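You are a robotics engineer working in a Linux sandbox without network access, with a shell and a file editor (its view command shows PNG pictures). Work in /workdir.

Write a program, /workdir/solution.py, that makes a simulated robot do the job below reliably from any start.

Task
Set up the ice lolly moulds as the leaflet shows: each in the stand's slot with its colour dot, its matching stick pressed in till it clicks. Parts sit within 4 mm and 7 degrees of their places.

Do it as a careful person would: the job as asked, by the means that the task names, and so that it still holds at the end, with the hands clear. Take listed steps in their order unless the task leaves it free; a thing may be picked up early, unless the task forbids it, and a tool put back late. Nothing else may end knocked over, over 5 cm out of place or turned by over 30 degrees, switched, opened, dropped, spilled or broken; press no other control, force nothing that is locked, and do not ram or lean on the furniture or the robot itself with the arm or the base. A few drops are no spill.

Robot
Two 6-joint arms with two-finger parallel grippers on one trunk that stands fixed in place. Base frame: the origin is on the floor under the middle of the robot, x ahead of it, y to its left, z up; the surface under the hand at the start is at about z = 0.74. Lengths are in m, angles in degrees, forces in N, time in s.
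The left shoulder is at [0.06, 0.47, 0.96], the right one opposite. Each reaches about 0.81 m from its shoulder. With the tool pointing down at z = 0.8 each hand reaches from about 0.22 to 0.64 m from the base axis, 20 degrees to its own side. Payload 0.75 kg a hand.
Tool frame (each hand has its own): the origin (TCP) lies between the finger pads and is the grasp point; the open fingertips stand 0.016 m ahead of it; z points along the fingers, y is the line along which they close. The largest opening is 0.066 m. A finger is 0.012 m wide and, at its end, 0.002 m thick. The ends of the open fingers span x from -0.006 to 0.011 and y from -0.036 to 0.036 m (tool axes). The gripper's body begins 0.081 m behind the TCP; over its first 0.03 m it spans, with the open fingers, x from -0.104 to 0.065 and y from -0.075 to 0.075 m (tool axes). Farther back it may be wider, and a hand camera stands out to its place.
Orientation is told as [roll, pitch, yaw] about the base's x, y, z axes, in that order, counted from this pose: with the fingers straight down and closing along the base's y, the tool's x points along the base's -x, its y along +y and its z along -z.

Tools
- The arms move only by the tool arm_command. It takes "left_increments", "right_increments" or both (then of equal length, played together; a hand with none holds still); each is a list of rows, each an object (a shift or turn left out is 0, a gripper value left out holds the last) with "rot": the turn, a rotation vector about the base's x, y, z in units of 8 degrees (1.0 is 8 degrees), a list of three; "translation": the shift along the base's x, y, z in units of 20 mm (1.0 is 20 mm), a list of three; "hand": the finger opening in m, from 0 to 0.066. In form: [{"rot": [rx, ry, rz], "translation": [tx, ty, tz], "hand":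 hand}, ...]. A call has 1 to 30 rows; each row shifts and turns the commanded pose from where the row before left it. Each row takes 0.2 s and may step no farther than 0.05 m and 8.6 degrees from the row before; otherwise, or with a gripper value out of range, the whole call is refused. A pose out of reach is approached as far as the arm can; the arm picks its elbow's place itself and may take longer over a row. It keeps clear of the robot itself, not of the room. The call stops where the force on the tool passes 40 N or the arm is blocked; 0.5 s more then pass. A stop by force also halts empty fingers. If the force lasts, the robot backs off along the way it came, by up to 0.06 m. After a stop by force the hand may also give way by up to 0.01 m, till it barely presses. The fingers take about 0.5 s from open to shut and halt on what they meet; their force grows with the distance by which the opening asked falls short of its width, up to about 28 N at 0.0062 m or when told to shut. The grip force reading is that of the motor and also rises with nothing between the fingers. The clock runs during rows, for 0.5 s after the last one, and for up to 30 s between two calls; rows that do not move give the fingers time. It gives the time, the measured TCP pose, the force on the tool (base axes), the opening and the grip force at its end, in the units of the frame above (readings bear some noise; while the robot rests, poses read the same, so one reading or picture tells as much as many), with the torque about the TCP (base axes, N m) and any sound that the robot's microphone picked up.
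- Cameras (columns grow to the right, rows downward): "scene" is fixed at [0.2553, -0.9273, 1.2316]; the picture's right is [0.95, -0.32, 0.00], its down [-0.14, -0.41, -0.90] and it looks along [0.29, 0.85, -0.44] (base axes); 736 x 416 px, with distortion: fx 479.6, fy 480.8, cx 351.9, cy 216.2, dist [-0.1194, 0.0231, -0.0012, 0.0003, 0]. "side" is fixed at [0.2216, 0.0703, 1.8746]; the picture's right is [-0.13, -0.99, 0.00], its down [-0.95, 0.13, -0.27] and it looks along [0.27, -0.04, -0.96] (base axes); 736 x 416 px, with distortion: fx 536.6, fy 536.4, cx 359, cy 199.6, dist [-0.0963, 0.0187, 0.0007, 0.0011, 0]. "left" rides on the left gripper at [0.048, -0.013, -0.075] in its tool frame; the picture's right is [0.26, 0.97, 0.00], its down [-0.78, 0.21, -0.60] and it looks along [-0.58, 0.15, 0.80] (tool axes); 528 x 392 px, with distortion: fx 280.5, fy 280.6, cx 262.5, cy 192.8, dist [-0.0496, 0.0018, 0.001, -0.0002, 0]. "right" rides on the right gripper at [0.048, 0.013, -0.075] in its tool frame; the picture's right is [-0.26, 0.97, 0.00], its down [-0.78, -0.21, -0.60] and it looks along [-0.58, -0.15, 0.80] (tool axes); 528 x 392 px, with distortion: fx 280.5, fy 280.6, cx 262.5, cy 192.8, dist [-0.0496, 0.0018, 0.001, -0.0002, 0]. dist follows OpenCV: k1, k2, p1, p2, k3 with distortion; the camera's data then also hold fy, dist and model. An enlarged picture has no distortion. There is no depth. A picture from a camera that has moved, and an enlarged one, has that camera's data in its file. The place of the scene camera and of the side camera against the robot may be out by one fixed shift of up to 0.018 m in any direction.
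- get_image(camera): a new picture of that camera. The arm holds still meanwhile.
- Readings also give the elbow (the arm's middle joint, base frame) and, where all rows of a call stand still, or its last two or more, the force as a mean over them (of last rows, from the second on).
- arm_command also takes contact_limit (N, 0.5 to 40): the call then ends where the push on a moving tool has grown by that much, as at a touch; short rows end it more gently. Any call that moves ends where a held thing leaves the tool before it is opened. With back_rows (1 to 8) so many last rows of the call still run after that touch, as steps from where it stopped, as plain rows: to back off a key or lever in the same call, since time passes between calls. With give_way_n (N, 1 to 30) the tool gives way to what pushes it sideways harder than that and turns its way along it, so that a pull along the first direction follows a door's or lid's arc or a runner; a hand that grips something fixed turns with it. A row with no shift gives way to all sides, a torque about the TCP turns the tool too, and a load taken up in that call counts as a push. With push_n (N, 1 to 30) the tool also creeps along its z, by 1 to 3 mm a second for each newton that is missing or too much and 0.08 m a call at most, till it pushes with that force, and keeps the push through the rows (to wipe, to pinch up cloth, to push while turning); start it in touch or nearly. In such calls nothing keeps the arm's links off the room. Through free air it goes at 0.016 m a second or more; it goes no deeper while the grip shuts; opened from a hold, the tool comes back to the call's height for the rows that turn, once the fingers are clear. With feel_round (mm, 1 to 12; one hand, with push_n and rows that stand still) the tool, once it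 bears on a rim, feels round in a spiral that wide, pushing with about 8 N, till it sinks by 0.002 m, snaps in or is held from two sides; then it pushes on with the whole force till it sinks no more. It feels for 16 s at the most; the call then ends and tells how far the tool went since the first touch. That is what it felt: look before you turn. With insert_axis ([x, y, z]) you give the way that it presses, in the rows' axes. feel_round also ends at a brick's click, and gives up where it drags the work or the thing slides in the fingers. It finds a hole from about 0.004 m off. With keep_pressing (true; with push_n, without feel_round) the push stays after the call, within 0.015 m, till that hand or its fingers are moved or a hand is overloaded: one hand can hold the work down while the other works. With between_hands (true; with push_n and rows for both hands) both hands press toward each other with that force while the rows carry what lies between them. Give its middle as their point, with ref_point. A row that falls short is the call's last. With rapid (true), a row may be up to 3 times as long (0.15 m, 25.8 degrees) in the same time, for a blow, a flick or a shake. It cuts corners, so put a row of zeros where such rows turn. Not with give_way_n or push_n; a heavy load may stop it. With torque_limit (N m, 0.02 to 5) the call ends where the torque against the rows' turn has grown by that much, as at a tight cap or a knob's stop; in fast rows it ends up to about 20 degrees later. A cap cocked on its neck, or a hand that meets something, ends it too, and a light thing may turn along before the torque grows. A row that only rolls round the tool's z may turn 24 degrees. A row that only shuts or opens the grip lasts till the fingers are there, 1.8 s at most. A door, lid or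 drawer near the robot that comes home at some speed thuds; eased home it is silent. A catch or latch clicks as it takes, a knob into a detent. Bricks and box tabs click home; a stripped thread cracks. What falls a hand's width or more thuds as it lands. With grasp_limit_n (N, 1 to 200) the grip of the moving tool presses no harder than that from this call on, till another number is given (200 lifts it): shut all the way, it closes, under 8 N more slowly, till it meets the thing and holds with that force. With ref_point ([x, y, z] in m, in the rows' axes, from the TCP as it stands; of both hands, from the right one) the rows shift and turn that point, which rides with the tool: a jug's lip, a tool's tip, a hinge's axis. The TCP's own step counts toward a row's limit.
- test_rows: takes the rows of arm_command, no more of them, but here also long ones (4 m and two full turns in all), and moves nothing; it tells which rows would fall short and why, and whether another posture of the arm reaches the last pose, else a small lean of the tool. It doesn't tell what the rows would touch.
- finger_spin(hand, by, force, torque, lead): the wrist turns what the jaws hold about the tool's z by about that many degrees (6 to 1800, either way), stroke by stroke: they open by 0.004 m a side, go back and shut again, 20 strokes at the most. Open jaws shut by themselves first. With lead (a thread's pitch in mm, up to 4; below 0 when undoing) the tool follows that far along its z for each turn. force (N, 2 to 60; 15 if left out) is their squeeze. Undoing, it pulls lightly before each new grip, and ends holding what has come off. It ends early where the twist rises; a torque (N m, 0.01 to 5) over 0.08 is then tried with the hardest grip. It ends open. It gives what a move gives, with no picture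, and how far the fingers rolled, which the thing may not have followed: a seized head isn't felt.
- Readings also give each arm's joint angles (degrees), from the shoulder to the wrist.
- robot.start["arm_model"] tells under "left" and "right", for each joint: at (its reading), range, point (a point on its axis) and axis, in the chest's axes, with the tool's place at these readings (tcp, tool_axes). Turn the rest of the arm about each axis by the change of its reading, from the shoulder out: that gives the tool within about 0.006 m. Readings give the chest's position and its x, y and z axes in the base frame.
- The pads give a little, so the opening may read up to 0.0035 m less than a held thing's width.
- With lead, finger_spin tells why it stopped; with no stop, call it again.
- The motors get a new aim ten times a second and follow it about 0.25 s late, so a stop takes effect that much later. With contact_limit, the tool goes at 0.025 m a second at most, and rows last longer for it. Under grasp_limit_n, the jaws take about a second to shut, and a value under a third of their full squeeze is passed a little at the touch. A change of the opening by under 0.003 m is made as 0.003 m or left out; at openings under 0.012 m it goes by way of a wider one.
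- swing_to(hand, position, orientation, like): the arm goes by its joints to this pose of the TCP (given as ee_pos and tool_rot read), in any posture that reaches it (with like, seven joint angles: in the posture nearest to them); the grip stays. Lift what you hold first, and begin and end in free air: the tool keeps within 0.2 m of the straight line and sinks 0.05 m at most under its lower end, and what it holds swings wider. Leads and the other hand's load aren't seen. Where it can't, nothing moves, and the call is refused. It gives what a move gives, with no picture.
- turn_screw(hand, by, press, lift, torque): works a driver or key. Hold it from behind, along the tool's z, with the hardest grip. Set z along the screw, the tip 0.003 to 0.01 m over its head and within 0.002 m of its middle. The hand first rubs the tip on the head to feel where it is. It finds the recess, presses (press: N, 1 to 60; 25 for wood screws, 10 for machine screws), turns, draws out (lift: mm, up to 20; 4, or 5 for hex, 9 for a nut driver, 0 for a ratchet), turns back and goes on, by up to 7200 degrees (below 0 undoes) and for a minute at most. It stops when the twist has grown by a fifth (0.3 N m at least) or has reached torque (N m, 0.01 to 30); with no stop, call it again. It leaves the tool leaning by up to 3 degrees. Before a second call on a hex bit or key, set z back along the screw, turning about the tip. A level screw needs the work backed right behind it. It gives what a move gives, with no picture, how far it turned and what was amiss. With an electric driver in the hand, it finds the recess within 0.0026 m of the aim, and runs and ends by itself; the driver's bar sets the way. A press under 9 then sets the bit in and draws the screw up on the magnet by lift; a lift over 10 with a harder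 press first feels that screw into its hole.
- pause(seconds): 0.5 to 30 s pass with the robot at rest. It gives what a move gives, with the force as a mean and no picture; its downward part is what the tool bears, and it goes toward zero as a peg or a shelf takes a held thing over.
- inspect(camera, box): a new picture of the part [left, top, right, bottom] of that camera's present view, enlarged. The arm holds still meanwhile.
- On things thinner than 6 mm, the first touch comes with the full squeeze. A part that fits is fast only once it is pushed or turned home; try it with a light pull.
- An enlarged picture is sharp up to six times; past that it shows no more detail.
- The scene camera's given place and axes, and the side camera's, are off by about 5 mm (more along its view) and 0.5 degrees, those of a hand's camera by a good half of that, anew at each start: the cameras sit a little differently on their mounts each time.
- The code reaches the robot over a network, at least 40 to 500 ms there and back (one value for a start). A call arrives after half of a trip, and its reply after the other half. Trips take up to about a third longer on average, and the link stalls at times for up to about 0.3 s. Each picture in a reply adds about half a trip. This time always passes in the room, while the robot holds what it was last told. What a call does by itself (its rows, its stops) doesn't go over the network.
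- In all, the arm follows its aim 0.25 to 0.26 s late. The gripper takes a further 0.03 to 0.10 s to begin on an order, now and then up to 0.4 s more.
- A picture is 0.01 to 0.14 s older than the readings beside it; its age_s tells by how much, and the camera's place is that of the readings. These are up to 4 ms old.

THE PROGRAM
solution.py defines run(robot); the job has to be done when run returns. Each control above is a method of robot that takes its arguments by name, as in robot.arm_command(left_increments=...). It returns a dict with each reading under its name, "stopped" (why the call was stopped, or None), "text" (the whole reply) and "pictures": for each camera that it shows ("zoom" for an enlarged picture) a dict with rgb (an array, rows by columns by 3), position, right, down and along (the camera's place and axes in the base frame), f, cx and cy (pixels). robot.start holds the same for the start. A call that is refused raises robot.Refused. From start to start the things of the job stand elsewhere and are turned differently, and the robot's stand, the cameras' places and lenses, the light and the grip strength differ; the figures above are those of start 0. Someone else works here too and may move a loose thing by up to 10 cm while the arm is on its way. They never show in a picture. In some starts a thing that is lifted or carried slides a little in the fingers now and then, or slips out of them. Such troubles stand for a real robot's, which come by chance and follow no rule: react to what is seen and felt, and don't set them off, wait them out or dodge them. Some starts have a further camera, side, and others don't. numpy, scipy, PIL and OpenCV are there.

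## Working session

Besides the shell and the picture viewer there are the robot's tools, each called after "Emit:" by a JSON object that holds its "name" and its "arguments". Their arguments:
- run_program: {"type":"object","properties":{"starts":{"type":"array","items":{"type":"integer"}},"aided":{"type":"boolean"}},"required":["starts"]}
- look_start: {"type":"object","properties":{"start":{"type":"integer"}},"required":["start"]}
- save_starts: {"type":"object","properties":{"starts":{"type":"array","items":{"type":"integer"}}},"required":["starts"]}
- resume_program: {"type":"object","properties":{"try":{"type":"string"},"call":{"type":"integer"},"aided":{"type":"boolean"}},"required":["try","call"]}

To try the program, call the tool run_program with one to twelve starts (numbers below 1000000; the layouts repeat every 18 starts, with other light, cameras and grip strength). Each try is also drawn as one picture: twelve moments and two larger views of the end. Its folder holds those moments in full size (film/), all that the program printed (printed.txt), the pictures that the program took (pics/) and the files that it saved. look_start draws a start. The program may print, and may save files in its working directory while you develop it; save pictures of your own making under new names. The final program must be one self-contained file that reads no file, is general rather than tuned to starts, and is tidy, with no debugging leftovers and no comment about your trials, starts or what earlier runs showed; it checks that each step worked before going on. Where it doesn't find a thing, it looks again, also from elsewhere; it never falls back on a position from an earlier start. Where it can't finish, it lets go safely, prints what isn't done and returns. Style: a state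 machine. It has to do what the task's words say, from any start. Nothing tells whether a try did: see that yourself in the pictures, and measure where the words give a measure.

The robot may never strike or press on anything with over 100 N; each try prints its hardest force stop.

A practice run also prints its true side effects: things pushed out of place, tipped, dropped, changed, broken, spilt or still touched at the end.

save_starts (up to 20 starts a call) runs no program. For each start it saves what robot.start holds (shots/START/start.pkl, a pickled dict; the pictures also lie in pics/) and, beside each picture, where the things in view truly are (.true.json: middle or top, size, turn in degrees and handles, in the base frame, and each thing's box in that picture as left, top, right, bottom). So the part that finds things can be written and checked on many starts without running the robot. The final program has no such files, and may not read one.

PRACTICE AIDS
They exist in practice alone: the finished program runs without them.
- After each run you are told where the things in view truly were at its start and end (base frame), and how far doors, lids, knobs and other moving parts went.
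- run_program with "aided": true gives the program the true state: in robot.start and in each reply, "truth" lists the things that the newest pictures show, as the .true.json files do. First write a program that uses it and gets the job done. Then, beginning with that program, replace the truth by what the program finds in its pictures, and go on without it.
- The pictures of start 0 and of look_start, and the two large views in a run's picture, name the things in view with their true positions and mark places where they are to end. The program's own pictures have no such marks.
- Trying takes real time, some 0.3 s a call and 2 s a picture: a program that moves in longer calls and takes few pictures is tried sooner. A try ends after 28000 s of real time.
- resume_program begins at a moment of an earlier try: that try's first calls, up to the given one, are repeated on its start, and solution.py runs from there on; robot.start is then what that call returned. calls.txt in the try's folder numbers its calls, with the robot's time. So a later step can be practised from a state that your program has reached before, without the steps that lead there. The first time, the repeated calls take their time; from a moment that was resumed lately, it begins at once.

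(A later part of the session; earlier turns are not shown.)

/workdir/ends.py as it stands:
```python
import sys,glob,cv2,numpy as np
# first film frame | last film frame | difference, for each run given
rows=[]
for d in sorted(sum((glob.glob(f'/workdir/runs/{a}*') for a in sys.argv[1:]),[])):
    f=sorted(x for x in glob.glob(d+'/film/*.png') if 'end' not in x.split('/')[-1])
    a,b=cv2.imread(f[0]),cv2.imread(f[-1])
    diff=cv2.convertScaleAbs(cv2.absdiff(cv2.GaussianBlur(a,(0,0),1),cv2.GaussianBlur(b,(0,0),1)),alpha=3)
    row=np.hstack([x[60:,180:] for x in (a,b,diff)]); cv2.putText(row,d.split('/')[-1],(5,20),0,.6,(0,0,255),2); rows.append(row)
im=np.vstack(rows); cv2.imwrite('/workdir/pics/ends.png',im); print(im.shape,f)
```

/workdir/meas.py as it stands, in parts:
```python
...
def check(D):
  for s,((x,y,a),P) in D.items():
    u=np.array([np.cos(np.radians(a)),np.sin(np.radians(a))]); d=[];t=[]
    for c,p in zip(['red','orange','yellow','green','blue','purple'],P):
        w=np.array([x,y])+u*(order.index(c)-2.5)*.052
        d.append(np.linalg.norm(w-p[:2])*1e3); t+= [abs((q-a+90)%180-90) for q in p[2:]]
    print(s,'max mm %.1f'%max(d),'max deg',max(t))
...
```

```bash
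cd /workdir && cat meas.py | head -40; ls runs | tail -8; cat > c45.py <<'EOF'
from meas import check
check({
600012:((.494,-.052,-91),[(.496,.026,-91,-91),(.492,-.182,-91,89),(.493,-.077,89,-92),(.496,.078,89,-91),(.494,-.026,-91,-91),(.493,-.129,-91,-91)]),
600013:((.483,.05,-92),[(.485,.128,-93,-93),(.479,-.08,89,-91),(.482,.024,-92,89),(.486,.18,-92,-91),(.484,.076,87,88),(.48,-.028,88,-92)]),
600014:((.495,.05,-90),[(.496,.127,-90,90),(.494,-.081,-90,89),(.494,.024,-90,-90),(.495,.179,90,-90),(.495,.076,-89,-88),(.495,-.028,-90,90)]),
600015:((.495,.051,-90),[(.494,.128,90,90),(.497,-.078,90,91),(.495,.026,90,-90),(.494,.181,91,90),(.495,.077,90,-89),(.496,-.027,90,89)]),
600016:((.494,-.05,-90),[(.495,.027,90,-90),(.493,-.18,90,-89),(.493,-.076,-90,-91),(.494,.08,-90,-90),(.494,-.025,90,-91),(.493,-.128,-91,90)]),
600017:((.456,-.053,-82),[(.445,.023,-82,-83),(.473,-.181,-82,98),(.459,-.079,99,-80),(.439,.075,-82,-83),(.452,-.028,-82,-82),(.467,-.13,98,98)]),
})
EOF
python c45.py; python ends.py 045; md5sum solution.py; cp solution.py final_v7.py
```

```text
import numpy as np
order=['green','red','blue','yellow','purple','orange']
# stand (x,y,turn), then moulds in the order red, orange, yellow, green, blue, purple: (x,y,mould turn, stick turn)
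D={224:((.482,.096,-88),[(.479,.173,-88,92),(.489,-.034,-88,92),(.483,.07,-88,92),(.477,.225,-88,-88),(.482,.122,-88,-87),(.487,.017,-88,-88)]),
225:((.485,-.053,-85),[(.477,.025,95,95),(.495,-.182,94,95),(.486,-.078,95,95),(.473,.077,95,94),(.482,-.026,-86,-87),(.491,-.13,95,94)]),
226:((.461,.049,-87),[(.457,.126,93,94),(.469,-.08,-87,93),(.463,.023,-87,93),(.454,.178,-87,-86),(.46,.074,93,-88),(.464,-.029,93,-88)]),
227:((.471,-.047,-91),[(.473,.031,89,-92),(.467,-.177,89,-90),(.471,-.073,90,-90),(.475,.083,-91,89),(.471,-.021,-92,-93),(.47,-.124,89,89)]),
228:((.552,.011,-90),[(.553,.088,90,89),(.552,-.119,-90,89),(.552,-.015,-90,89),(.553,.141,-90,90),(.552,.037,90,-91),(.552,-.068,-90,-90)]),
229:((.472,.049,-96),[(.481,.126,84,-96),(.459,-.08,-96,-97),(.469,.023,84,-96),(.485,.178,85,-95),(.474,.075,-96,83),(.465,-.028,-96,-97)]),
230:((.47,.105,-89),[(.469,.183,90,90),(.472,-.025,90,90),(.47,.078,-89,91),(.468,.235,-89,-89),(.47,.13,91,90),(.47,.026,91,90)]),
231:((.477,.106,-93),[(.48,.183,-93,-93),(.47,-.023,87,-93),(.476,.081,87,87),(.483,.235,87,-93),(.479,.132,87,-92),(.473,.028,87,-92)])}
def check(D):
  for s,((x,y,a),P) in D.items():
    u=np.array([np.cos(np.radians(a)),np.sin(np.radians(a))]); d=[];t=[]
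    for c,p in zip(['red','orange','yellow','green','blue','purple'],P):
        w=np.array([x,y])+u*(order.index(c)-2.5)*.052
        d.append(np.linalg.norm(w-p[:2])*1e3); t+= [abs((q-a+90)%180-90) for q in p[2:]]
    print(s,'max mm %.1f'%max(d),'max deg',max(t))
if __name__=='__main__': check(D)
044_start456792
044_start567902
045_start600012
045_start600013
045_start600014
045_start600015
045_start600016
045_start600017
600012 max mm 1.1 max deg 1
600013 max mm 1.5 max deg 1
600014 max mm 1.4 max deg 2
600015 max mm 2.2 max deg 1
600016 max mm 1.4 max deg 1
600017 max mm 1.3 max deg 2
(2040, 1380, 3) ['/workdir/runs/045_start600017/film/00_0s.png', '/workdir/runs/045_start600017/film/01_40s.png', '/workdir/runs/045_start600017/film/02_105s.png', '/workdir/runs/045_start600017/film/03_168s.png', '/workdir/runs/045_start600017/film/04_237s.png', '/workdir/runs/045_start600017/film/05_332s.png', '/workdir/runs/045_start600017/film/06_413s.png', '/workdir/runs/045_start600017/film/07_570s.png', '/workdir/runs/045_start600017/film/08_787s.png', '/workdir/runs/045_start600017/film/09_972s.png', '/workdir/runs/045_start600017/film/10_1138s.png', '/workdir/runs/045_start600017/film/11_1268s.png']
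98a1fafe8f45a3aadbbdbc64a4a6795a  solution.py
```

View /workdir/pics/ends.png

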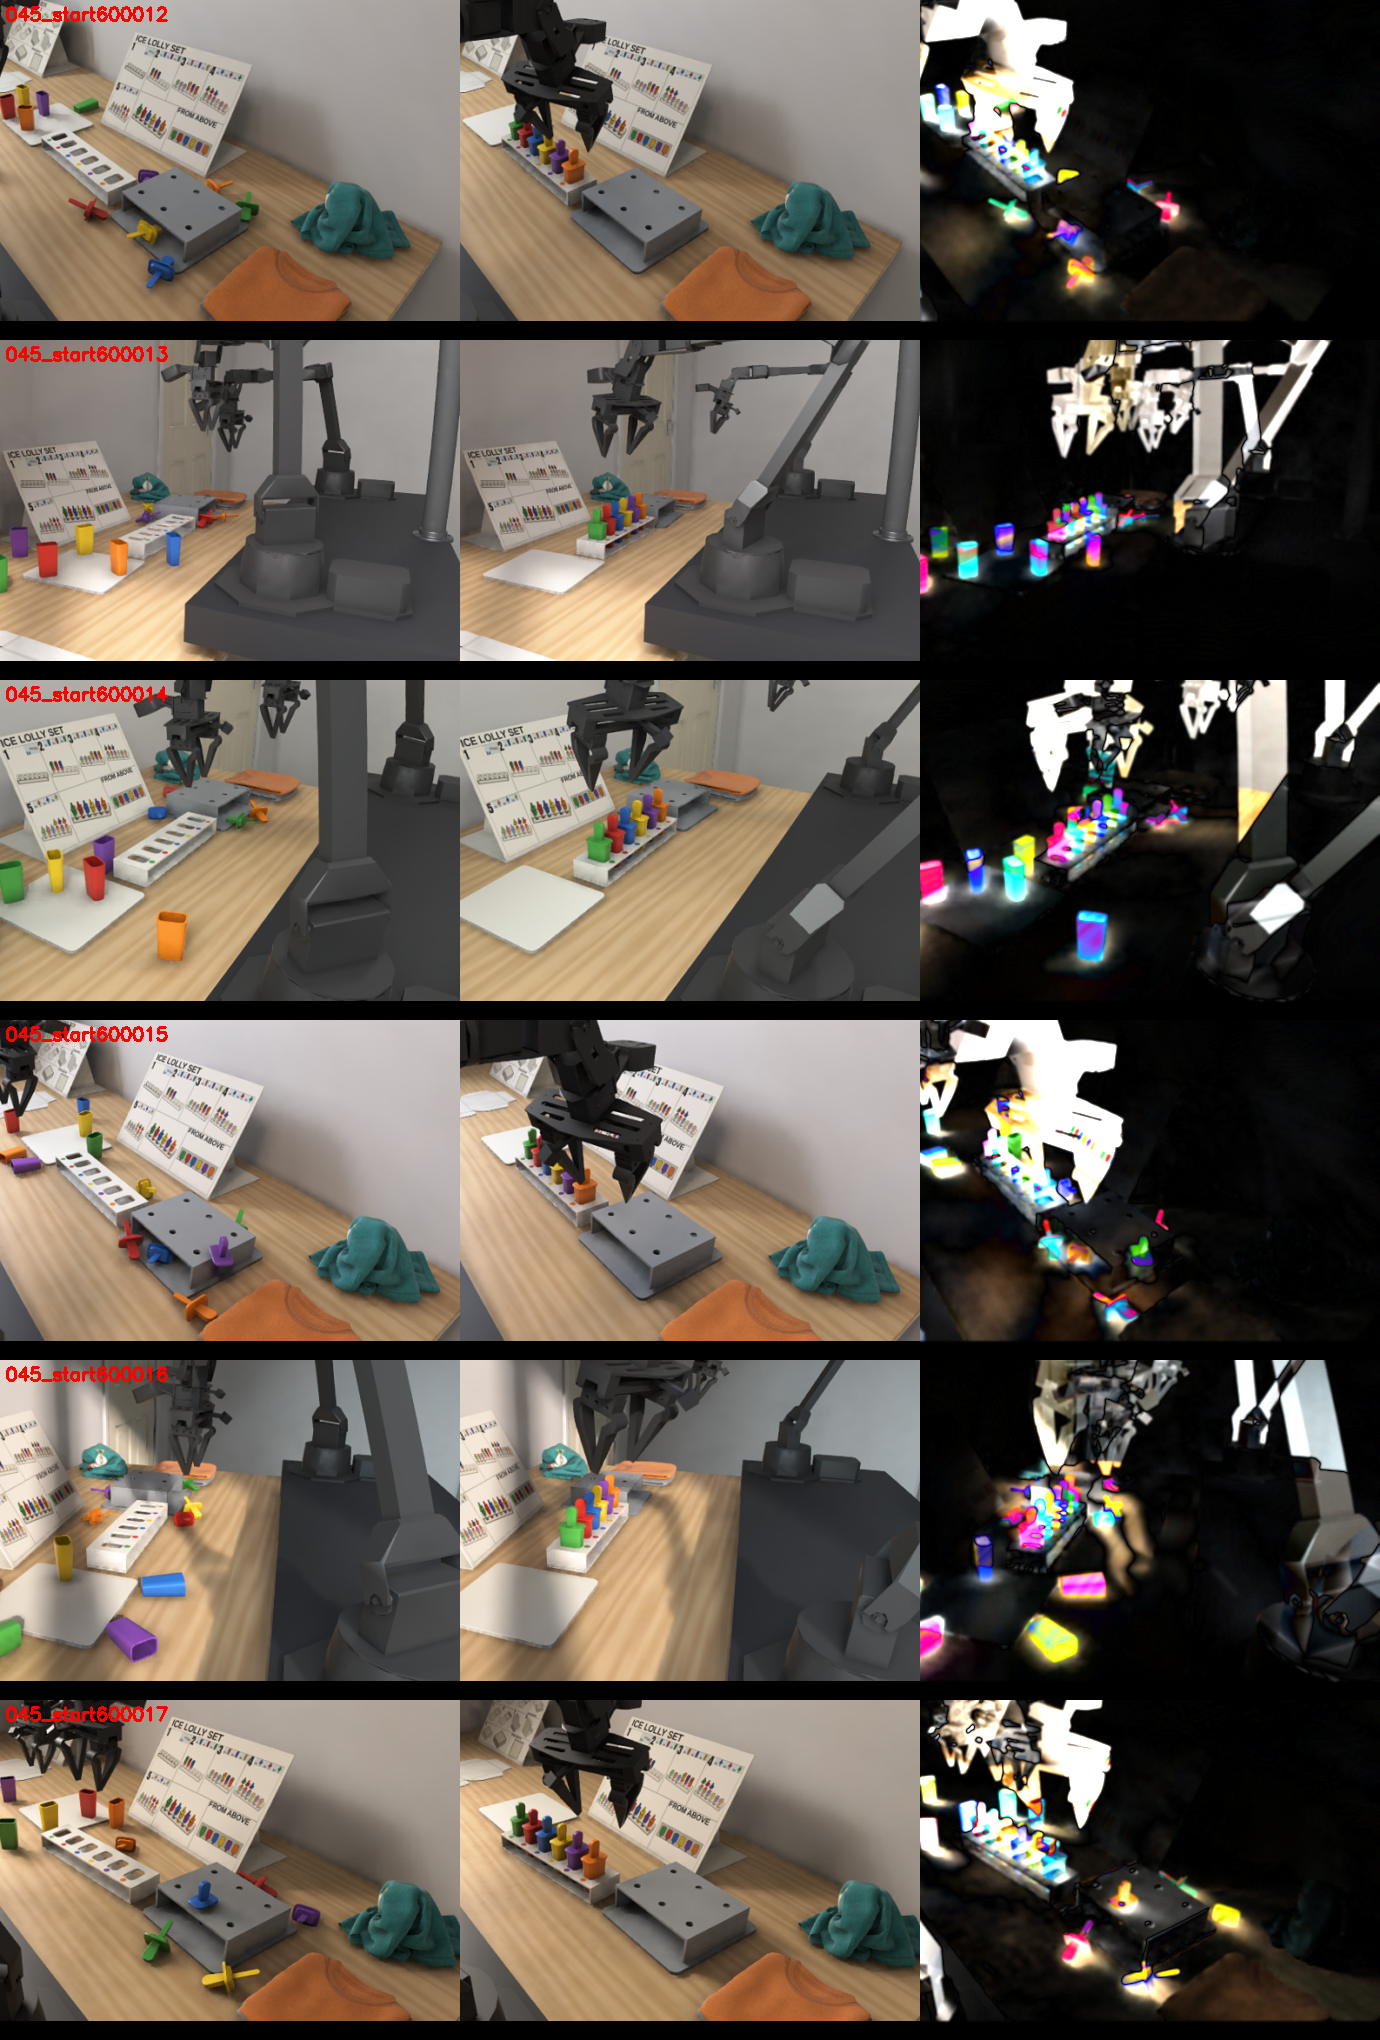

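```bash
cd /workdir && for r in runs/045_*; do echo $r; grep -n -i "pause\|left the tool" $r/calls.txt | cut -c1-170; done; cat pc.py | head -30
```

```text
runs/045_start600012
296:296 487.4 s pause
runs/045_start600013
runs/045_start600014
508:508 844.9 s pause
runs/045_start600015
runs/045_start600016
runs/045_start600017
377:377 680.1 s pause
import glob,cv2,sys,numpy as np
run=sys.argv[1]; lo,hi=int(sys.argv[2]),int(sys.argv[3])
L=[l.split() for l in open(f'/workdir/runs/{run}/calls.txt')]
idx=[int(l[0]) for l in L if l[-1]=='get_image']
F=sorted(f for f in glob.glob(f'/workdir/runs/{run}/pics/*.png') if not f.split('/')[-1].startswith('000'))
out=[]
for k,c in enumerate(idx):
    if lo<=c<=hi:
        im=cv2.resize(cv2.imread(F[k]),(396,294),interpolation=cv2.INTER_AREA); cv2.putText(im,f'{c} '+F[k].split('_')[-1],(5,20),0,.6,(0,0,255),2); out.append(im)
while len(out)%4: out.append(out[0]*0)
cv2.imwrite('/workdir/pics/x.png',np.vstack([np.hstack(out[i:i+4]) for i in range(0,len(out),4)])); print(len(out))
```

Emit:
{"name": "run_program", "arguments": {"starts": [600018,600019,600020,600021,600022,600023]}}

```text
start 600018: the program ran to its end; ended at 988 s after 577 calls; force stops 0; side effects: none; picture: runs/046_start600018/film.png
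truly, at the start (base frame, m): lolly stand middle [0.486, 0.054, 0.762], turned -90.0 degrees; red lolly mould middle [0.477, 0.371, 0.785], turned -45.0 degrees; orange lolly mould middle [0.419, 0.51, 0.777], turned 112.0 degrees; yellow lolly mould middle [0.457, 0.296, 0.785], turned 115.0 degrees; green lolly mould middle [0.689, 0.483, 0.754], turned 53.0 degrees; blue lolly mould middle [0.748, 0.407, 0.777], turned -39.0 degrees; purple lolly mould middle [0.534, 0.264, 0.785], turned -122.0 degrees; red lolly stick middle [0.577, -0.039, 0.76], turned 158.0 degrees; orange lolly stick middle [0.402, -0.303, 0.76], turned -135.0 degrees; yellow lolly stick middle [0.559, -0.399, 0.76], turned -25.0 degrees; green lolly stick middle [0.383, -0.112, 0.76], turned 157.0 degrees; blue lolly stick middle [0.441, -0.195, 0.768], turned 4.0 degrees; purple lolly stick middle [0.638, -0.335, 0.768], turned -124.0 degrees; grey drainer middle [0.535, -0.246, 0.771], turned -90.0 degrees; square white board middle [0.545, 0.35, 0.744], turned -90.0 degrees
truly, at the end (base frame, m): lolly stand middle [0.486, 0.054, 0.762], turned -90.0 degrees; red lolly mould middle [0.487, 0.132, 0.784], turned -91.0 degrees; orange lolly mould middle [0.486, -0.076, 0.784], turned 90.0 degrees; yellow lolly mould middle [0.486, 0.028, 0.784], turned 90.0 degrees; green lolly mould middle [0.487, 0.183, 0.784], turned 89.0 degrees; blue lolly mould middle [0.486, 0.081, 0.784], turned -90.0 degrees; purple lolly mould middle [0.486, -0.024, 0.784], turned -91.0 degrees; red lolly stick middle [0.487, 0.132, 0.817], turned -91.0 degrees; orange lolly stick middle [0.486, -0.076, 0.817], turned 89.0 degrees; yellow lolly stick middle [0.486, 0.028, 0.817], turned -89.0 degrees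; green lolly stick middle [0.487, 0.183, 0.817], turned -90.0 degrees; blue lolly stick middle [0.486, 0.081, 0.817], turned -90.0 degrees; purple lolly stick middle [0.486, -0.024, 0.817], turned 88.0 degrees; folded orange t-shirt middle [0.505, -0.525, 0.771], turned -89.0 degrees; folded grey t-shirt middle [0.515, -0.521, 0.75], turned -91.0 degrees; square white board middle [0.545, 0.35, 0.744], turned -90.0 degrees
truly, parts that move: white cake box right side turns from 90 (shut) to 0 (open) degrees: -0 at the start, -0 to -0 on the way, -0 at the end; white cake box right front ear turns from 90 (shut) to 0 (open) degrees: -0 at the start, -0 to -0 on the way, -0 at the end; white cake box right lid wing turns from 90 (shut) to 0 (open) degrees: 0 at the start, 0 to 0 on the way, 0 at the end; white cake box right back ear turns from 90 (shut) to 0 (open) degrees: 0 at the start, 0 to 0 on the way, 0 at the end
All six moulds and sticks are in place.

start 600019: the program ran to its end; ended at 1289 s after 653 calls; force stops 0; side effects: none; picture: runs/046_start600019/film.png
truly, at the start (base frame, m): lolly stand middle [0.494, 0.046, 0.762], turned -88.0 degrees; red lolly mould middle [0.615, 0.584, 0.777], turned -120.0 degrees; orange lolly mould middle [0.606, 0.342, 0.785], turned -124.0 degrees; yellow lolly mould middle [0.38, 0.459, 0.777], turned -48.0 degrees; green lolly mould middle [0.646, 0.511, 0.754], turned 83.0 degrees; blue lolly mould middle [0.55, 0.254, 0.785], turned 96.0 degrees; purple lolly mould middle [0.386, 0.28, 0.754], turned 0.0 degrees; red lolly stick middle [0.638, -0.294, 0.768], turned -121.0 degrees; orange lolly stick middle [0.421, -0.19, 0.76], turned 174.0 degrees; yellow lolly stick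 middle [0.421, -0.303, 0.76], turned 163.0 degrees; green lolly stick middle [0.595, -0.097, 0.759], turned -80.0 degrees; blue lolly stick middle [0.558, -0.383, 0.764], turned -158.0 degrees; purple lolly stick middle [0.578, 0.032, 0.76], turned 151.0 degrees; grey drainer middle [0.545, -0.25, 0.771], turned -90.0 degrees; square white board middle [0.545, 0.35, 0.744], turned -90.0 degrees
truly, at the end (base frame, m): lolly stand middle [0.492, 0.046, 0.762], turned -87.0 degrees; red lolly mould middle [0.488, 0.124, 0.784], turned 93.0 degrees; orange lolly mould middle [0.499, -0.083, 0.784], turned -87.0 degrees; yellow lolly mould middle [0.493, 0.02, 0.784], turned 92.0 degrees; green lolly mould middle [0.486, 0.176, 0.784], turned -87.0 degrees; blue lolly mould middle [0.491, 0.073, 0.784], turned 93.0 degrees; purple lolly mould middle [0.496, -0.031, 0.784], turned 92.0 degrees; red lolly stick middle [0.488, 0.124, 0.817], turned -88.0 degrees; orange lolly stick middle [0.499, -0.083, 0.817], turned 92.0 degrees; yellow lolly stick middle [0.493, 0.02, 0.817], turned -87.0 degrees; green lolly stick middle [0.486, 0.176, 0.817], turned -88.0 degrees; blue lolly stick middle [0.491, 0.073, 0.817], turned 93.0 degrees; purple lolly stick middle [0.496, -0.031, 0.817], turned 92.0 degrees; folded orange t-shirt middle [0.505, -0.525, 0.771], turned -89.0 degrees; folded grey t-shirt middle [0.515, -0.521, 0.75], turned -91.0 degrees; square white board middle [0.545, 0.35, 0.744], turned -90.0 degrees
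truly, parts that move: white cake box right side turns from 90 (shut) to 0 (open) degrees: -0 at the start, -0 to -0 on the way, -0 at the end; white cake box right front ear turns from 90 (shut) to 0 (open) degrees: -0 at the start, -0 to -0 on the way, -0 at the end; white cake box right lid wing turns from 90 (shut) to 0 (open) degrees: 0 at the start, 0 to 0 on the way, 0 at the end; white cake box right back ear turns from 90 (shut) to 0 (open) degrees: 0 at the start, 0 to 0 on the way, 0 at the end; white cake box lid turns from 90 (shut) to 0 (open) degrees: 0 at the start, 0 to 0 on the way, 0 at the end
All six moulds and sticks are in place.

start 600020: the program ran to its end; ended at 1067 s after 616 calls; force stops 0; side effects: none; picture: runs/046_start600020/film.png
truly, at the start (base frame, m): lolly stand middle [0.48, 0.098, 0.762], turned -88.0 degrees; red lolly mould middle [0.517, 0.617, 0.777], turned 89.0 degrees; orange lolly mould middle [0.592, 0.599, 0.777], turned -7.0 degrees; yellow lolly mould middle [0.585, 0.416, 0.785], turned -24.0 degrees; green lolly mould middle [0.579, 0.256, 0.777], turned -152.0 degrees; blue lolly mould middle [0.701, 0.402, 0.754], turned 35.0 degrees; purple lolly mould middle [0.461, 0.314, 0.785], turned -155.0 degrees; red lolly stick middle [0.649, -0.214, 0.768], turned -95.0 degrees; orange lolly stick middle [0.58, -0.053, 0.76], turned 159.0 degrees; yellow lolly stick middle [0.579, -0.357, 0.76], turned 139.0 degrees; green lolly stick middle [0.409, -0.178, 0.764], turned -106.0 degrees; blue lolly stick middle [0.565, 0.117, 0.76], turned 158.0 degrees; purple lolly stick middle [0.683, -0.3, 0.76], turned -41.0 degrees; square white board middle [0.545, 0.4, 0.744], turned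 -90.0 degrees; grey drainer middle [0.545, -0.2, 0.771], turned -90.0 degrees
truly, at the end (base frame, m): lolly stand middle [0.481, 0.108, 0.762], turned -87.0 degrees; red lolly mould middle [0.476, 0.186, 0.784], turned -86.0 degrees; orange lolly mould middle [0.489, -0.021, 0.784], turned 93.0 degrees; yellow lolly mould middle [0.482, 0.081, 0.784], turned -87.0 degrees; green lolly mould middle [0.473, 0.237, 0.784], turned -87.0 degrees; blue lolly mould middle [0.479, 0.135, 0.784], turned -87.0 degrees; purple lolly mould middle [0.485, 0.029, 0.784], turned -87.0 degrees; red lolly stick middle [0.476, 0.186, 0.817], turned 94.0 degrees; orange lolly stick middle [0.489, -0.021, 0.817], turned 92.0 degrees; yellow lolly stick middle [0.482, 0.081, 0.817], turned 94.0 degrees; green lolly stick middle [0.473, 0.237, 0.817], turned -88.0 degrees; blue lolly stick middle [0.479, 0.135, 0.817], turned -87.0 degrees; purple lolly stick middle [0.485, 0.029, 0.817], turned -87.0 degrees; folded orange t-shirt middle [0.497, -0.481, 0.771], turned -85.0 degrees; folded grey t-shirt middle [0.512, -0.472, 0.75], turned -91.0 degrees; square white board middle [0.545, 0.4, 0.744], turned -90.0 degrees
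truly, parts that move: white cake box right back ear turns from 90 (shut) to 0 (open) degrees: 0 at the start, 0 to 0 on the way, 0 at the end; white cake box right lid wing turns from 90 (shut) to 0 (open) degrees: 0 at the start, 0 to 0 on the way, 0 at the end; white cake box right side turns from 90 (shut) to 0 (open) degrees: -0 at the start, -0 to -0 on the way, -0 at the end
All six moulds and sticks are in place.

start 600021: the program ran to its end; ended at 1314 s after 716 calls; force stops 0; side effects: none; picture: runs/046_start600021/film.png
truly, at the start (base frame, m): lolly stand middle [0.486, -0.053, 0.762], turned -86.0 degrees; red lolly mould middle [0.475, 0.422, 0.777], turned 96.0 degrees; orange lolly mould middle [0.371, 0.352, 0.754], turned -17.0 degrees; yellow lolly mould middle [0.61, 0.257, 0.785], turned 106.0 degrees; green lolly mould middle [0.55, 0.318, 0.785], turned 119.0 degrees; blue lolly mould middle [0.374, 0.158, 0.777], turned -51.0 degrees; purple lolly mould middle [0.508, 0.204, 0.785], turned 128.0 degrees; red lolly stick middle [0.647, -0.453, 0.76], turned -84.0 degrees; orange lolly stick middle [0.374, -0.27, 0.764], turned -100.0 degrees; yellow lolly stick middle [0.636, -0.35, 0.759], turned -148.0 degrees; green lolly stick middle [0.375, -0.404, 0.759], turned -15.0 degrees; blue lolly stick middle [0.457, -0.487, 0.76], turned -39.0 degrees; purple lolly stick middle [0.612, -0.06, 0.76], turned -115.0 degrees; square white board middle [0.545, 0.25, 0.744], turned -90.0 degrees; grey drainer middle [0.506, -0.348, 0.771], turned -91.0 degrees
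truly, at the end (base frame, m): lolly stand middle [0.486, -0.053, 0.762], turned -86.0 degrees; red lolly mould middle [0.481, 0.025, 0.784], turned -86.0 degrees; orange lolly mould middle [0.496, -0.181, 0.784], turned -86.0 degrees; yellow lolly mould middle [0.488, -0.078, 0.784], turned 95.0 degrees; green lolly mould middle [0.476, 0.077, 0.784], turned 95.0 degrees; blue lolly mould middle [0.483, -0.027, 0.784], turned -86.0 degrees; purple lolly mould middle [0.492, -0.13, 0.784], turned 94.0 degrees; red lolly stick middle [0.481, 0.025, 0.817], turned 95.0 degrees; orange lolly stick middle [0.496, -0.181, 0.817], turned 95.0 degrees; yellow lolly stick middle [0.488, -0.078, 0.817], turned 93.0 degrees; green lolly stick middle [0.476, 0.077, 0.817], turned 96.0 degrees; blue lolly stick middle [0.483, -0.027, 0.817], turned -87.0 degrees; purple lolly stick middle [0.492, -0.13, 0.817], turned 94.0 degrees; grey drainer middle [0.505, -0.348, 0.771], turned -91.0 degrees; white cake box right side middle [0.368, 0.599, 0.741], turned to -0.0 degrees (shut 90.0, open 0.0); white cake box right front ear middle [0.261, 0.599, 0.741], turned to -0.0 degrees (shut 90.0, open 0.0)
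truly, parts that move: white cake box right side turns from 90 (shut) to 0 (open) degrees: -0 at the start, -0 to -0 on the way, -0 at the end; white cake box right front ear turns from 90 (shut) to 0 (open) degrees: -0 at the start, -0 to -0 on the way, -0 at the end; white cake box right back ear turns from 90 (shut) to 0 (open) degrees: 0 at the start, 0 to 0 on the way, 0 at the end; white cake box right lid wing turns from 90 (shut) to 0 (open) degrees: 0 at the start, 0 to 0 on the way, 0 at the end
yellow stick, grasp: stopped in row 5 (right hand): the held thing left the tool; the commanded pose is now the measured one
orange stick, grasp: stopped in row 6 (right hand): the held thing left the tool; the commanded pose is now the measured one
All six moulds and sticks are in place.

start 600022: the program ran to its end; ended at 1081 s after 579 calls; force stops 0; side effects: none; picture: runs/046_start600022/film.png
truly, at the start (base frame, m): lolly stand middle [0.46, 0.049, 0.762], turned -87.0 degrees; red lolly mould middle [0.608, 0.522, 0.777], turned 144.0 degrees; orange lolly mould middle [0.469, 0.501, 0.754], turned 143.0 degrees; yellow lolly mould middle [0.346, 0.239, 0.777], turned -17.0 degrees; green lolly mould middle [0.605, 0.358, 0.785], turned -127.0 degrees; blue lolly mould middle [0.379, 0.293, 0.754], turned -38.0 degrees; purple lolly mould middle [0.646, 0.204, 0.777], turned 162.0 degrees; red lolly stick middle [0.44, -0.192, 0.768], turned -72.0 degrees; orange lolly stick middle [0.683, -0.311, 0.76], turned -58.0 degrees; yellow lolly stick middle [0.617, -0.072, 0.76], turned -38.0 degrees; green lolly stick middle [0.387, -0.087, 0.759], turned 36.0 degrees; blue lolly stick middle [0.442, -0.379, 0.759],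 turned 107.0 degrees; purple lolly stick middle [0.518, -0.393, 0.76], turned 166.0 degrees; square white board middle [0.545, 0.35, 0.744], turned -90.0 degrees; grey drainer middle [0.526, -0.247, 0.771], turned -87.0 degrees; lolly leaflet middle [0.799, 0.074, 0.873], turned -86.0 degrees
truly, at the end (base frame, m): lolly stand middle [0.461, 0.049, 0.762], turned -87.0 degrees; red lolly mould middle [0.456, 0.126, 0.784], turned 93.0 degrees; orange lolly mould middle [0.469, -0.08, 0.784], turned -87.0 degrees; yellow lolly mould middle [0.463, 0.022, 0.784], turned 93.0 degrees; green lolly mould middle [0.454, 0.178, 0.784], turned -87.0 degrees; blue lolly mould middle [0.459, 0.075, 0.784], turned 95.0 degrees; purple lolly mould middle [0.465, -0.029, 0.784], turned 94.0 degrees; red lolly stick middle [0.456, 0.126, 0.817], turned -87.0 degrees; orange lolly stick middle [0.469, -0.08, 0.817], turned -87.0 degrees; yellow lolly stick middle [0.463, 0.022, 0.817], turned 93.0 degrees; green lolly stick middle [0.454, 0.178, 0.817], turned -87.0 degrees; blue lolly stick middle [0.459, 0.075, 0.817], turned 95.0 degrees; purple lolly stick middle [0.465, -0.029, 0.817], turned -85.0 degrees; folded orange t-shirt middle [0.501, -0.524, 0.771], turned -86.0 degrees; folded grey t-shirt middle [0.513, -0.517, 0.75], turned -88.0 degrees; square white board middle [0.545, 0.35, 0.744], turned -90.0 degrees
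truly, parts that move: white cake box right side turns from 90 (shut) to 0 (open) degrees: -0 at the start, -0 to -0 on the way, -0 at the end; white cake box right front ear turns from 90 (shut) to 0 (open) degrees: -0 at the start, -0 to -0 on the way, -0 at the end; white cake box right lid wing turns from 90 (shut) to 0 (open) degrees: 0 at the start, 0 to 0 on the way, 0 at the end; white cake box right back ear turns from 90 (shut) to 0 (open) degrees: 0 at the start, 0 to 0 on the way, 0 at the end
All six moulds and sticks are in place.

start 600023: the program ran to its end; ended at 1403 s after 695 calls; force stops 0; side effects: none; picture: runs/046_start600023/film.png
truly, at the start (base frame, m): lolly stand middle [0.47, -0.045, 0.762], turned -91.0 degrees; red lolly mould middle [0.34, 0.273, 0.777], turned 139.0 degrees; orange lolly mould middle [0.468, 0.228, 0.785], turned 166.0 degrees; yellow lolly mould middle [0.499, 0.351, 0.785], turned 139.0 degrees; green lolly mould middle [0.78, 0.233, 0.777], turned -131.0 degrees; blue lolly mould middle [0.605, 0.112, 0.777], turned -90.0 degrees; purple lolly mould middle [0.702, 0.338, 0.777], turned 170.0 degrees; red lolly stick middle [0.36, -0.364, 0.76], turned -164.0 degrees; orange lolly stick middle [0.374, -0.222, 0.76], turned 16.0 degrees; yellow lolly stick middle [0.648, -0.283, 0.764], turned 66.0 degrees; green lolly stick middle [0.597, -0.482, 0.76], turned -129.0 degrees; blue lolly stick middle [0.555, -0.182, 0.76], turned 66.0 degrees; purple lolly stick middle [0.64, -0.381, 0.759], turned 179.0 degrees; square white board middle [0.536, 0.269, 0.744], turned -86.0 degrees; grey drainer middle [0.513, -0.346, 0.771], turned -91.0 degrees
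truly, at the end (base frame, m): lolly stand middle [0.471, -0.045, 0.762], turned -91.0 degrees; red lolly mould middle [0.472, 0.034, 0.784], turned 88.0 degrees; orange lolly mould middle [0.468, -0.174, 0.784], turned 89.0 degrees; yellow lolly mould middle [0.471, -0.07, 0.784], turned 89.0 degrees; green lolly mould middle [0.474, 0.085, 0.784], turned -92.0 degrees; blue lolly mould middle [0.472, -0.019, 0.784], turned -92.0 degrees; purple lolly mould middle [0.469, -0.122, 0.784], turned 89.0 degrees; red lolly stick middle [0.472, 0.034, 0.817], turned -91.0 degrees; orange lolly stick middle [0.468, -0.174, 0.817], turned 89.0 degrees; yellow lolly stick middle [0.471, -0.07, 0.817], turned -91.0 degrees; green lolly stick middle [0.474, 0.085, 0.817], turned -91.0 degrees; blue lolly stick middle [0.472, -0.019, 0.817], turned -93.0 degrees; purple lolly stick middle [0.469, -0.122, 0.817], turned 89.0 degrees; grey drainer middle [0.514, -0.345, 0.771], turned -91.0 degrees; white cake box right side middle [0.368, 0.599, 0.741], turned to -0.0 degrees (shut 90.0, open 0.0); white cake box right front ear middle [0.261, 0.6, 0.741], turned to -0.0 degrees (shut 90.0, open 0.0)
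truly, parts that move: white cake box right lid wing turns from 90 (shut) to 0 (open) degrees: 0 at the start, 0 to 0 on the way, 0 at the end; white cake box right side turns from 90 (shut) to 0 (open) degrees: -0 at the start, -0 to -0 on the way, -0 at the end; white cake box right front ear turns from 90 (shut) to 0 (open) degrees: -0 at the start, -0 to -0 on the way, -0 at the end; white cake box right back ear turns from 90 (shut) to 0 (open) degrees: 0 at the start, 0 to 0 on the way, 0 at the end
red stick, grasp: stopped in row 7 (right hand): the held thing left the tool; the commanded pose is now the measured one
All six moulds and sticks are in place.
```

```bash
cd /workdir && cat > c46.py <<'EOF'
from meas import check
check({
600018:((.486,.054,-90),[(.487,.132,-91,-91),(.486,-.076,90,89),(.486,.028,90,-89),(.487,.183,89,-90),(.486,.081,-90,-90),(.486,-.024,-91,88)]),
600019:((.492,.046,-87),[(.488,.124,93,-88),(.499,-.083,-87,92),(.493,.02,92,-87),(.486,.176,-87,-88),(.491,.073,93,93),(.496,-.031,92,92)]),
600020:((.481,.108,-87),[(.476,.186,-86,94),(.489,-.021,93,92),(.482,.081,-87,94),(.473,.237,-87,-88),(.479,.135,-87,-87),(.485,.029,-87,-87)]),
600021:((.486,-.053,-86),[(.481,.025,-86,95),(.496,-.181,-86,95),(.488,-.078,95,93),(.476,.077,95,96),(.483,-.027,-86,-87),(.492,-.13,94,94)]),
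600022:((.461,.049,-87),[(.456,.126,93,-87),(.469,-.08,-87,-87),(.463,.022,93,93),(.454,.178,-87,-87),(.459,.075,95,95),(.465,-.029,94,-85)]),
600023:((.471,-.045,-91),[(.472,.034,88,-91),(.468,-.174,89,89),(.471,-.07,89,-91),(.474,.085,-92,-91),(.472,-.019,-92,-93),(.469,-.122,89,89)]),
})
EOF
python c46.py; python ends.py 046 >/dev/null; for r in runs/046_*; do echo $r $(grep  "pause" $r/calls.txt | cut -d' ' -f1); done
```

```text
600018 max mm 1.4 max deg 2
600019 max mm 1.1 max deg 1
600020 max mm 1.5 max deg 1
600021 max mm 1.9 max deg 2
600022 max mm 1.5 max deg 2
600023 max mm 1.2 max deg 2
runs/046_start600018
runs/046_start600019
runs/046_start600020
runs/046_start600021 432 601
runs/046_start600022
runs/046_start600023 365
```

View /workdir/pics/ends.png

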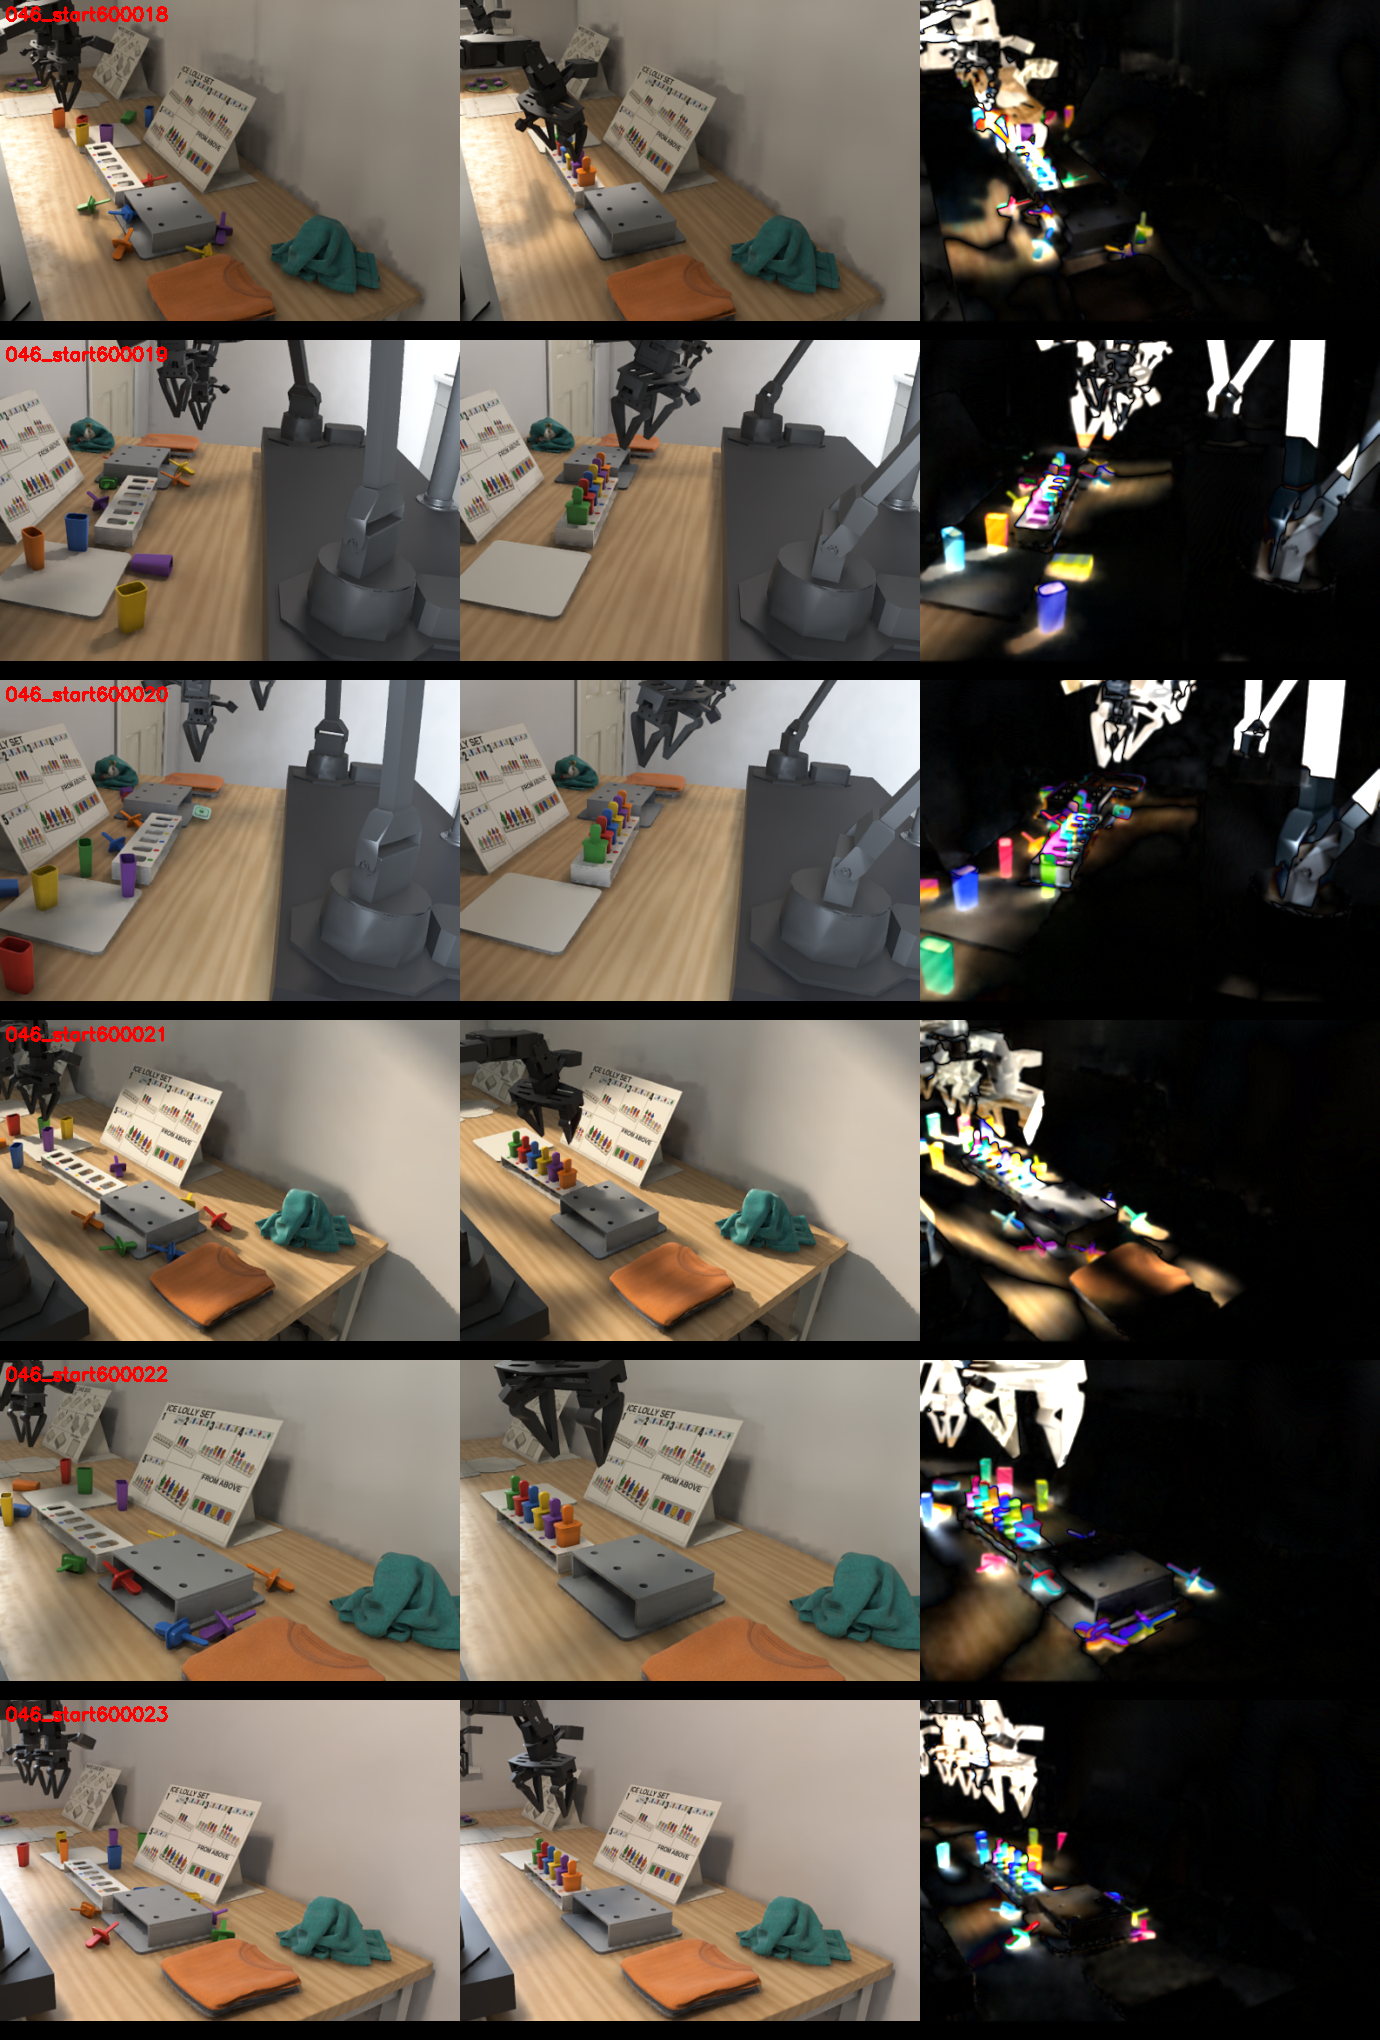

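```bash
cd /workdir && ls runs/046_start600020/film; python - <<'EOF'
import cv2,glob,numpy as np
F=sorted(glob.glob('/workdir/runs/046_start600020/film/*.png'))
ims=[]
for f in F:
    im=cv2.imread(f); h,w=im.shape[:2]
    c=im[int(.2*h):int(.7*h),int(.1*w):int(.6*w)]
    c=cv2.resize(c,(400,280)); cv2.putText(c,f.split('/')[-1],(5,20),0,.6,(0,0,255),2); ims.append(c)
cv2.imwrite('/workdir/pics/y.png',np.vstack([np.hstack(ims[i:i+4]) for i in range(0,12,4)]))
EOF
python pc.py 046_start600021 420 440; cp pics/x.png pics/x1.png; python pc.py 046_start600021 590 608; cp pics/x.png pics/x2.png; python pc.py 046_start600023 355 372; cp pics/x.png pics/x3.png
python - <<'EOF'
import cv2,numpy as np
cv2.imwrite('/workdir/pics/x.png',np.vstack([cv2.imread(f'/workdir/pics/x{i}.png') for i in (1,2,3)]))
EOF
```

```text
00_0s.png
01_42s.png
02_97s.png
03_138s.png
04_182s.png
05_262s.png
06_334s.png
07_470s.png
08_589s.png
09_813s.png
10_950s.png
11_1067s.png
8
4
4
```

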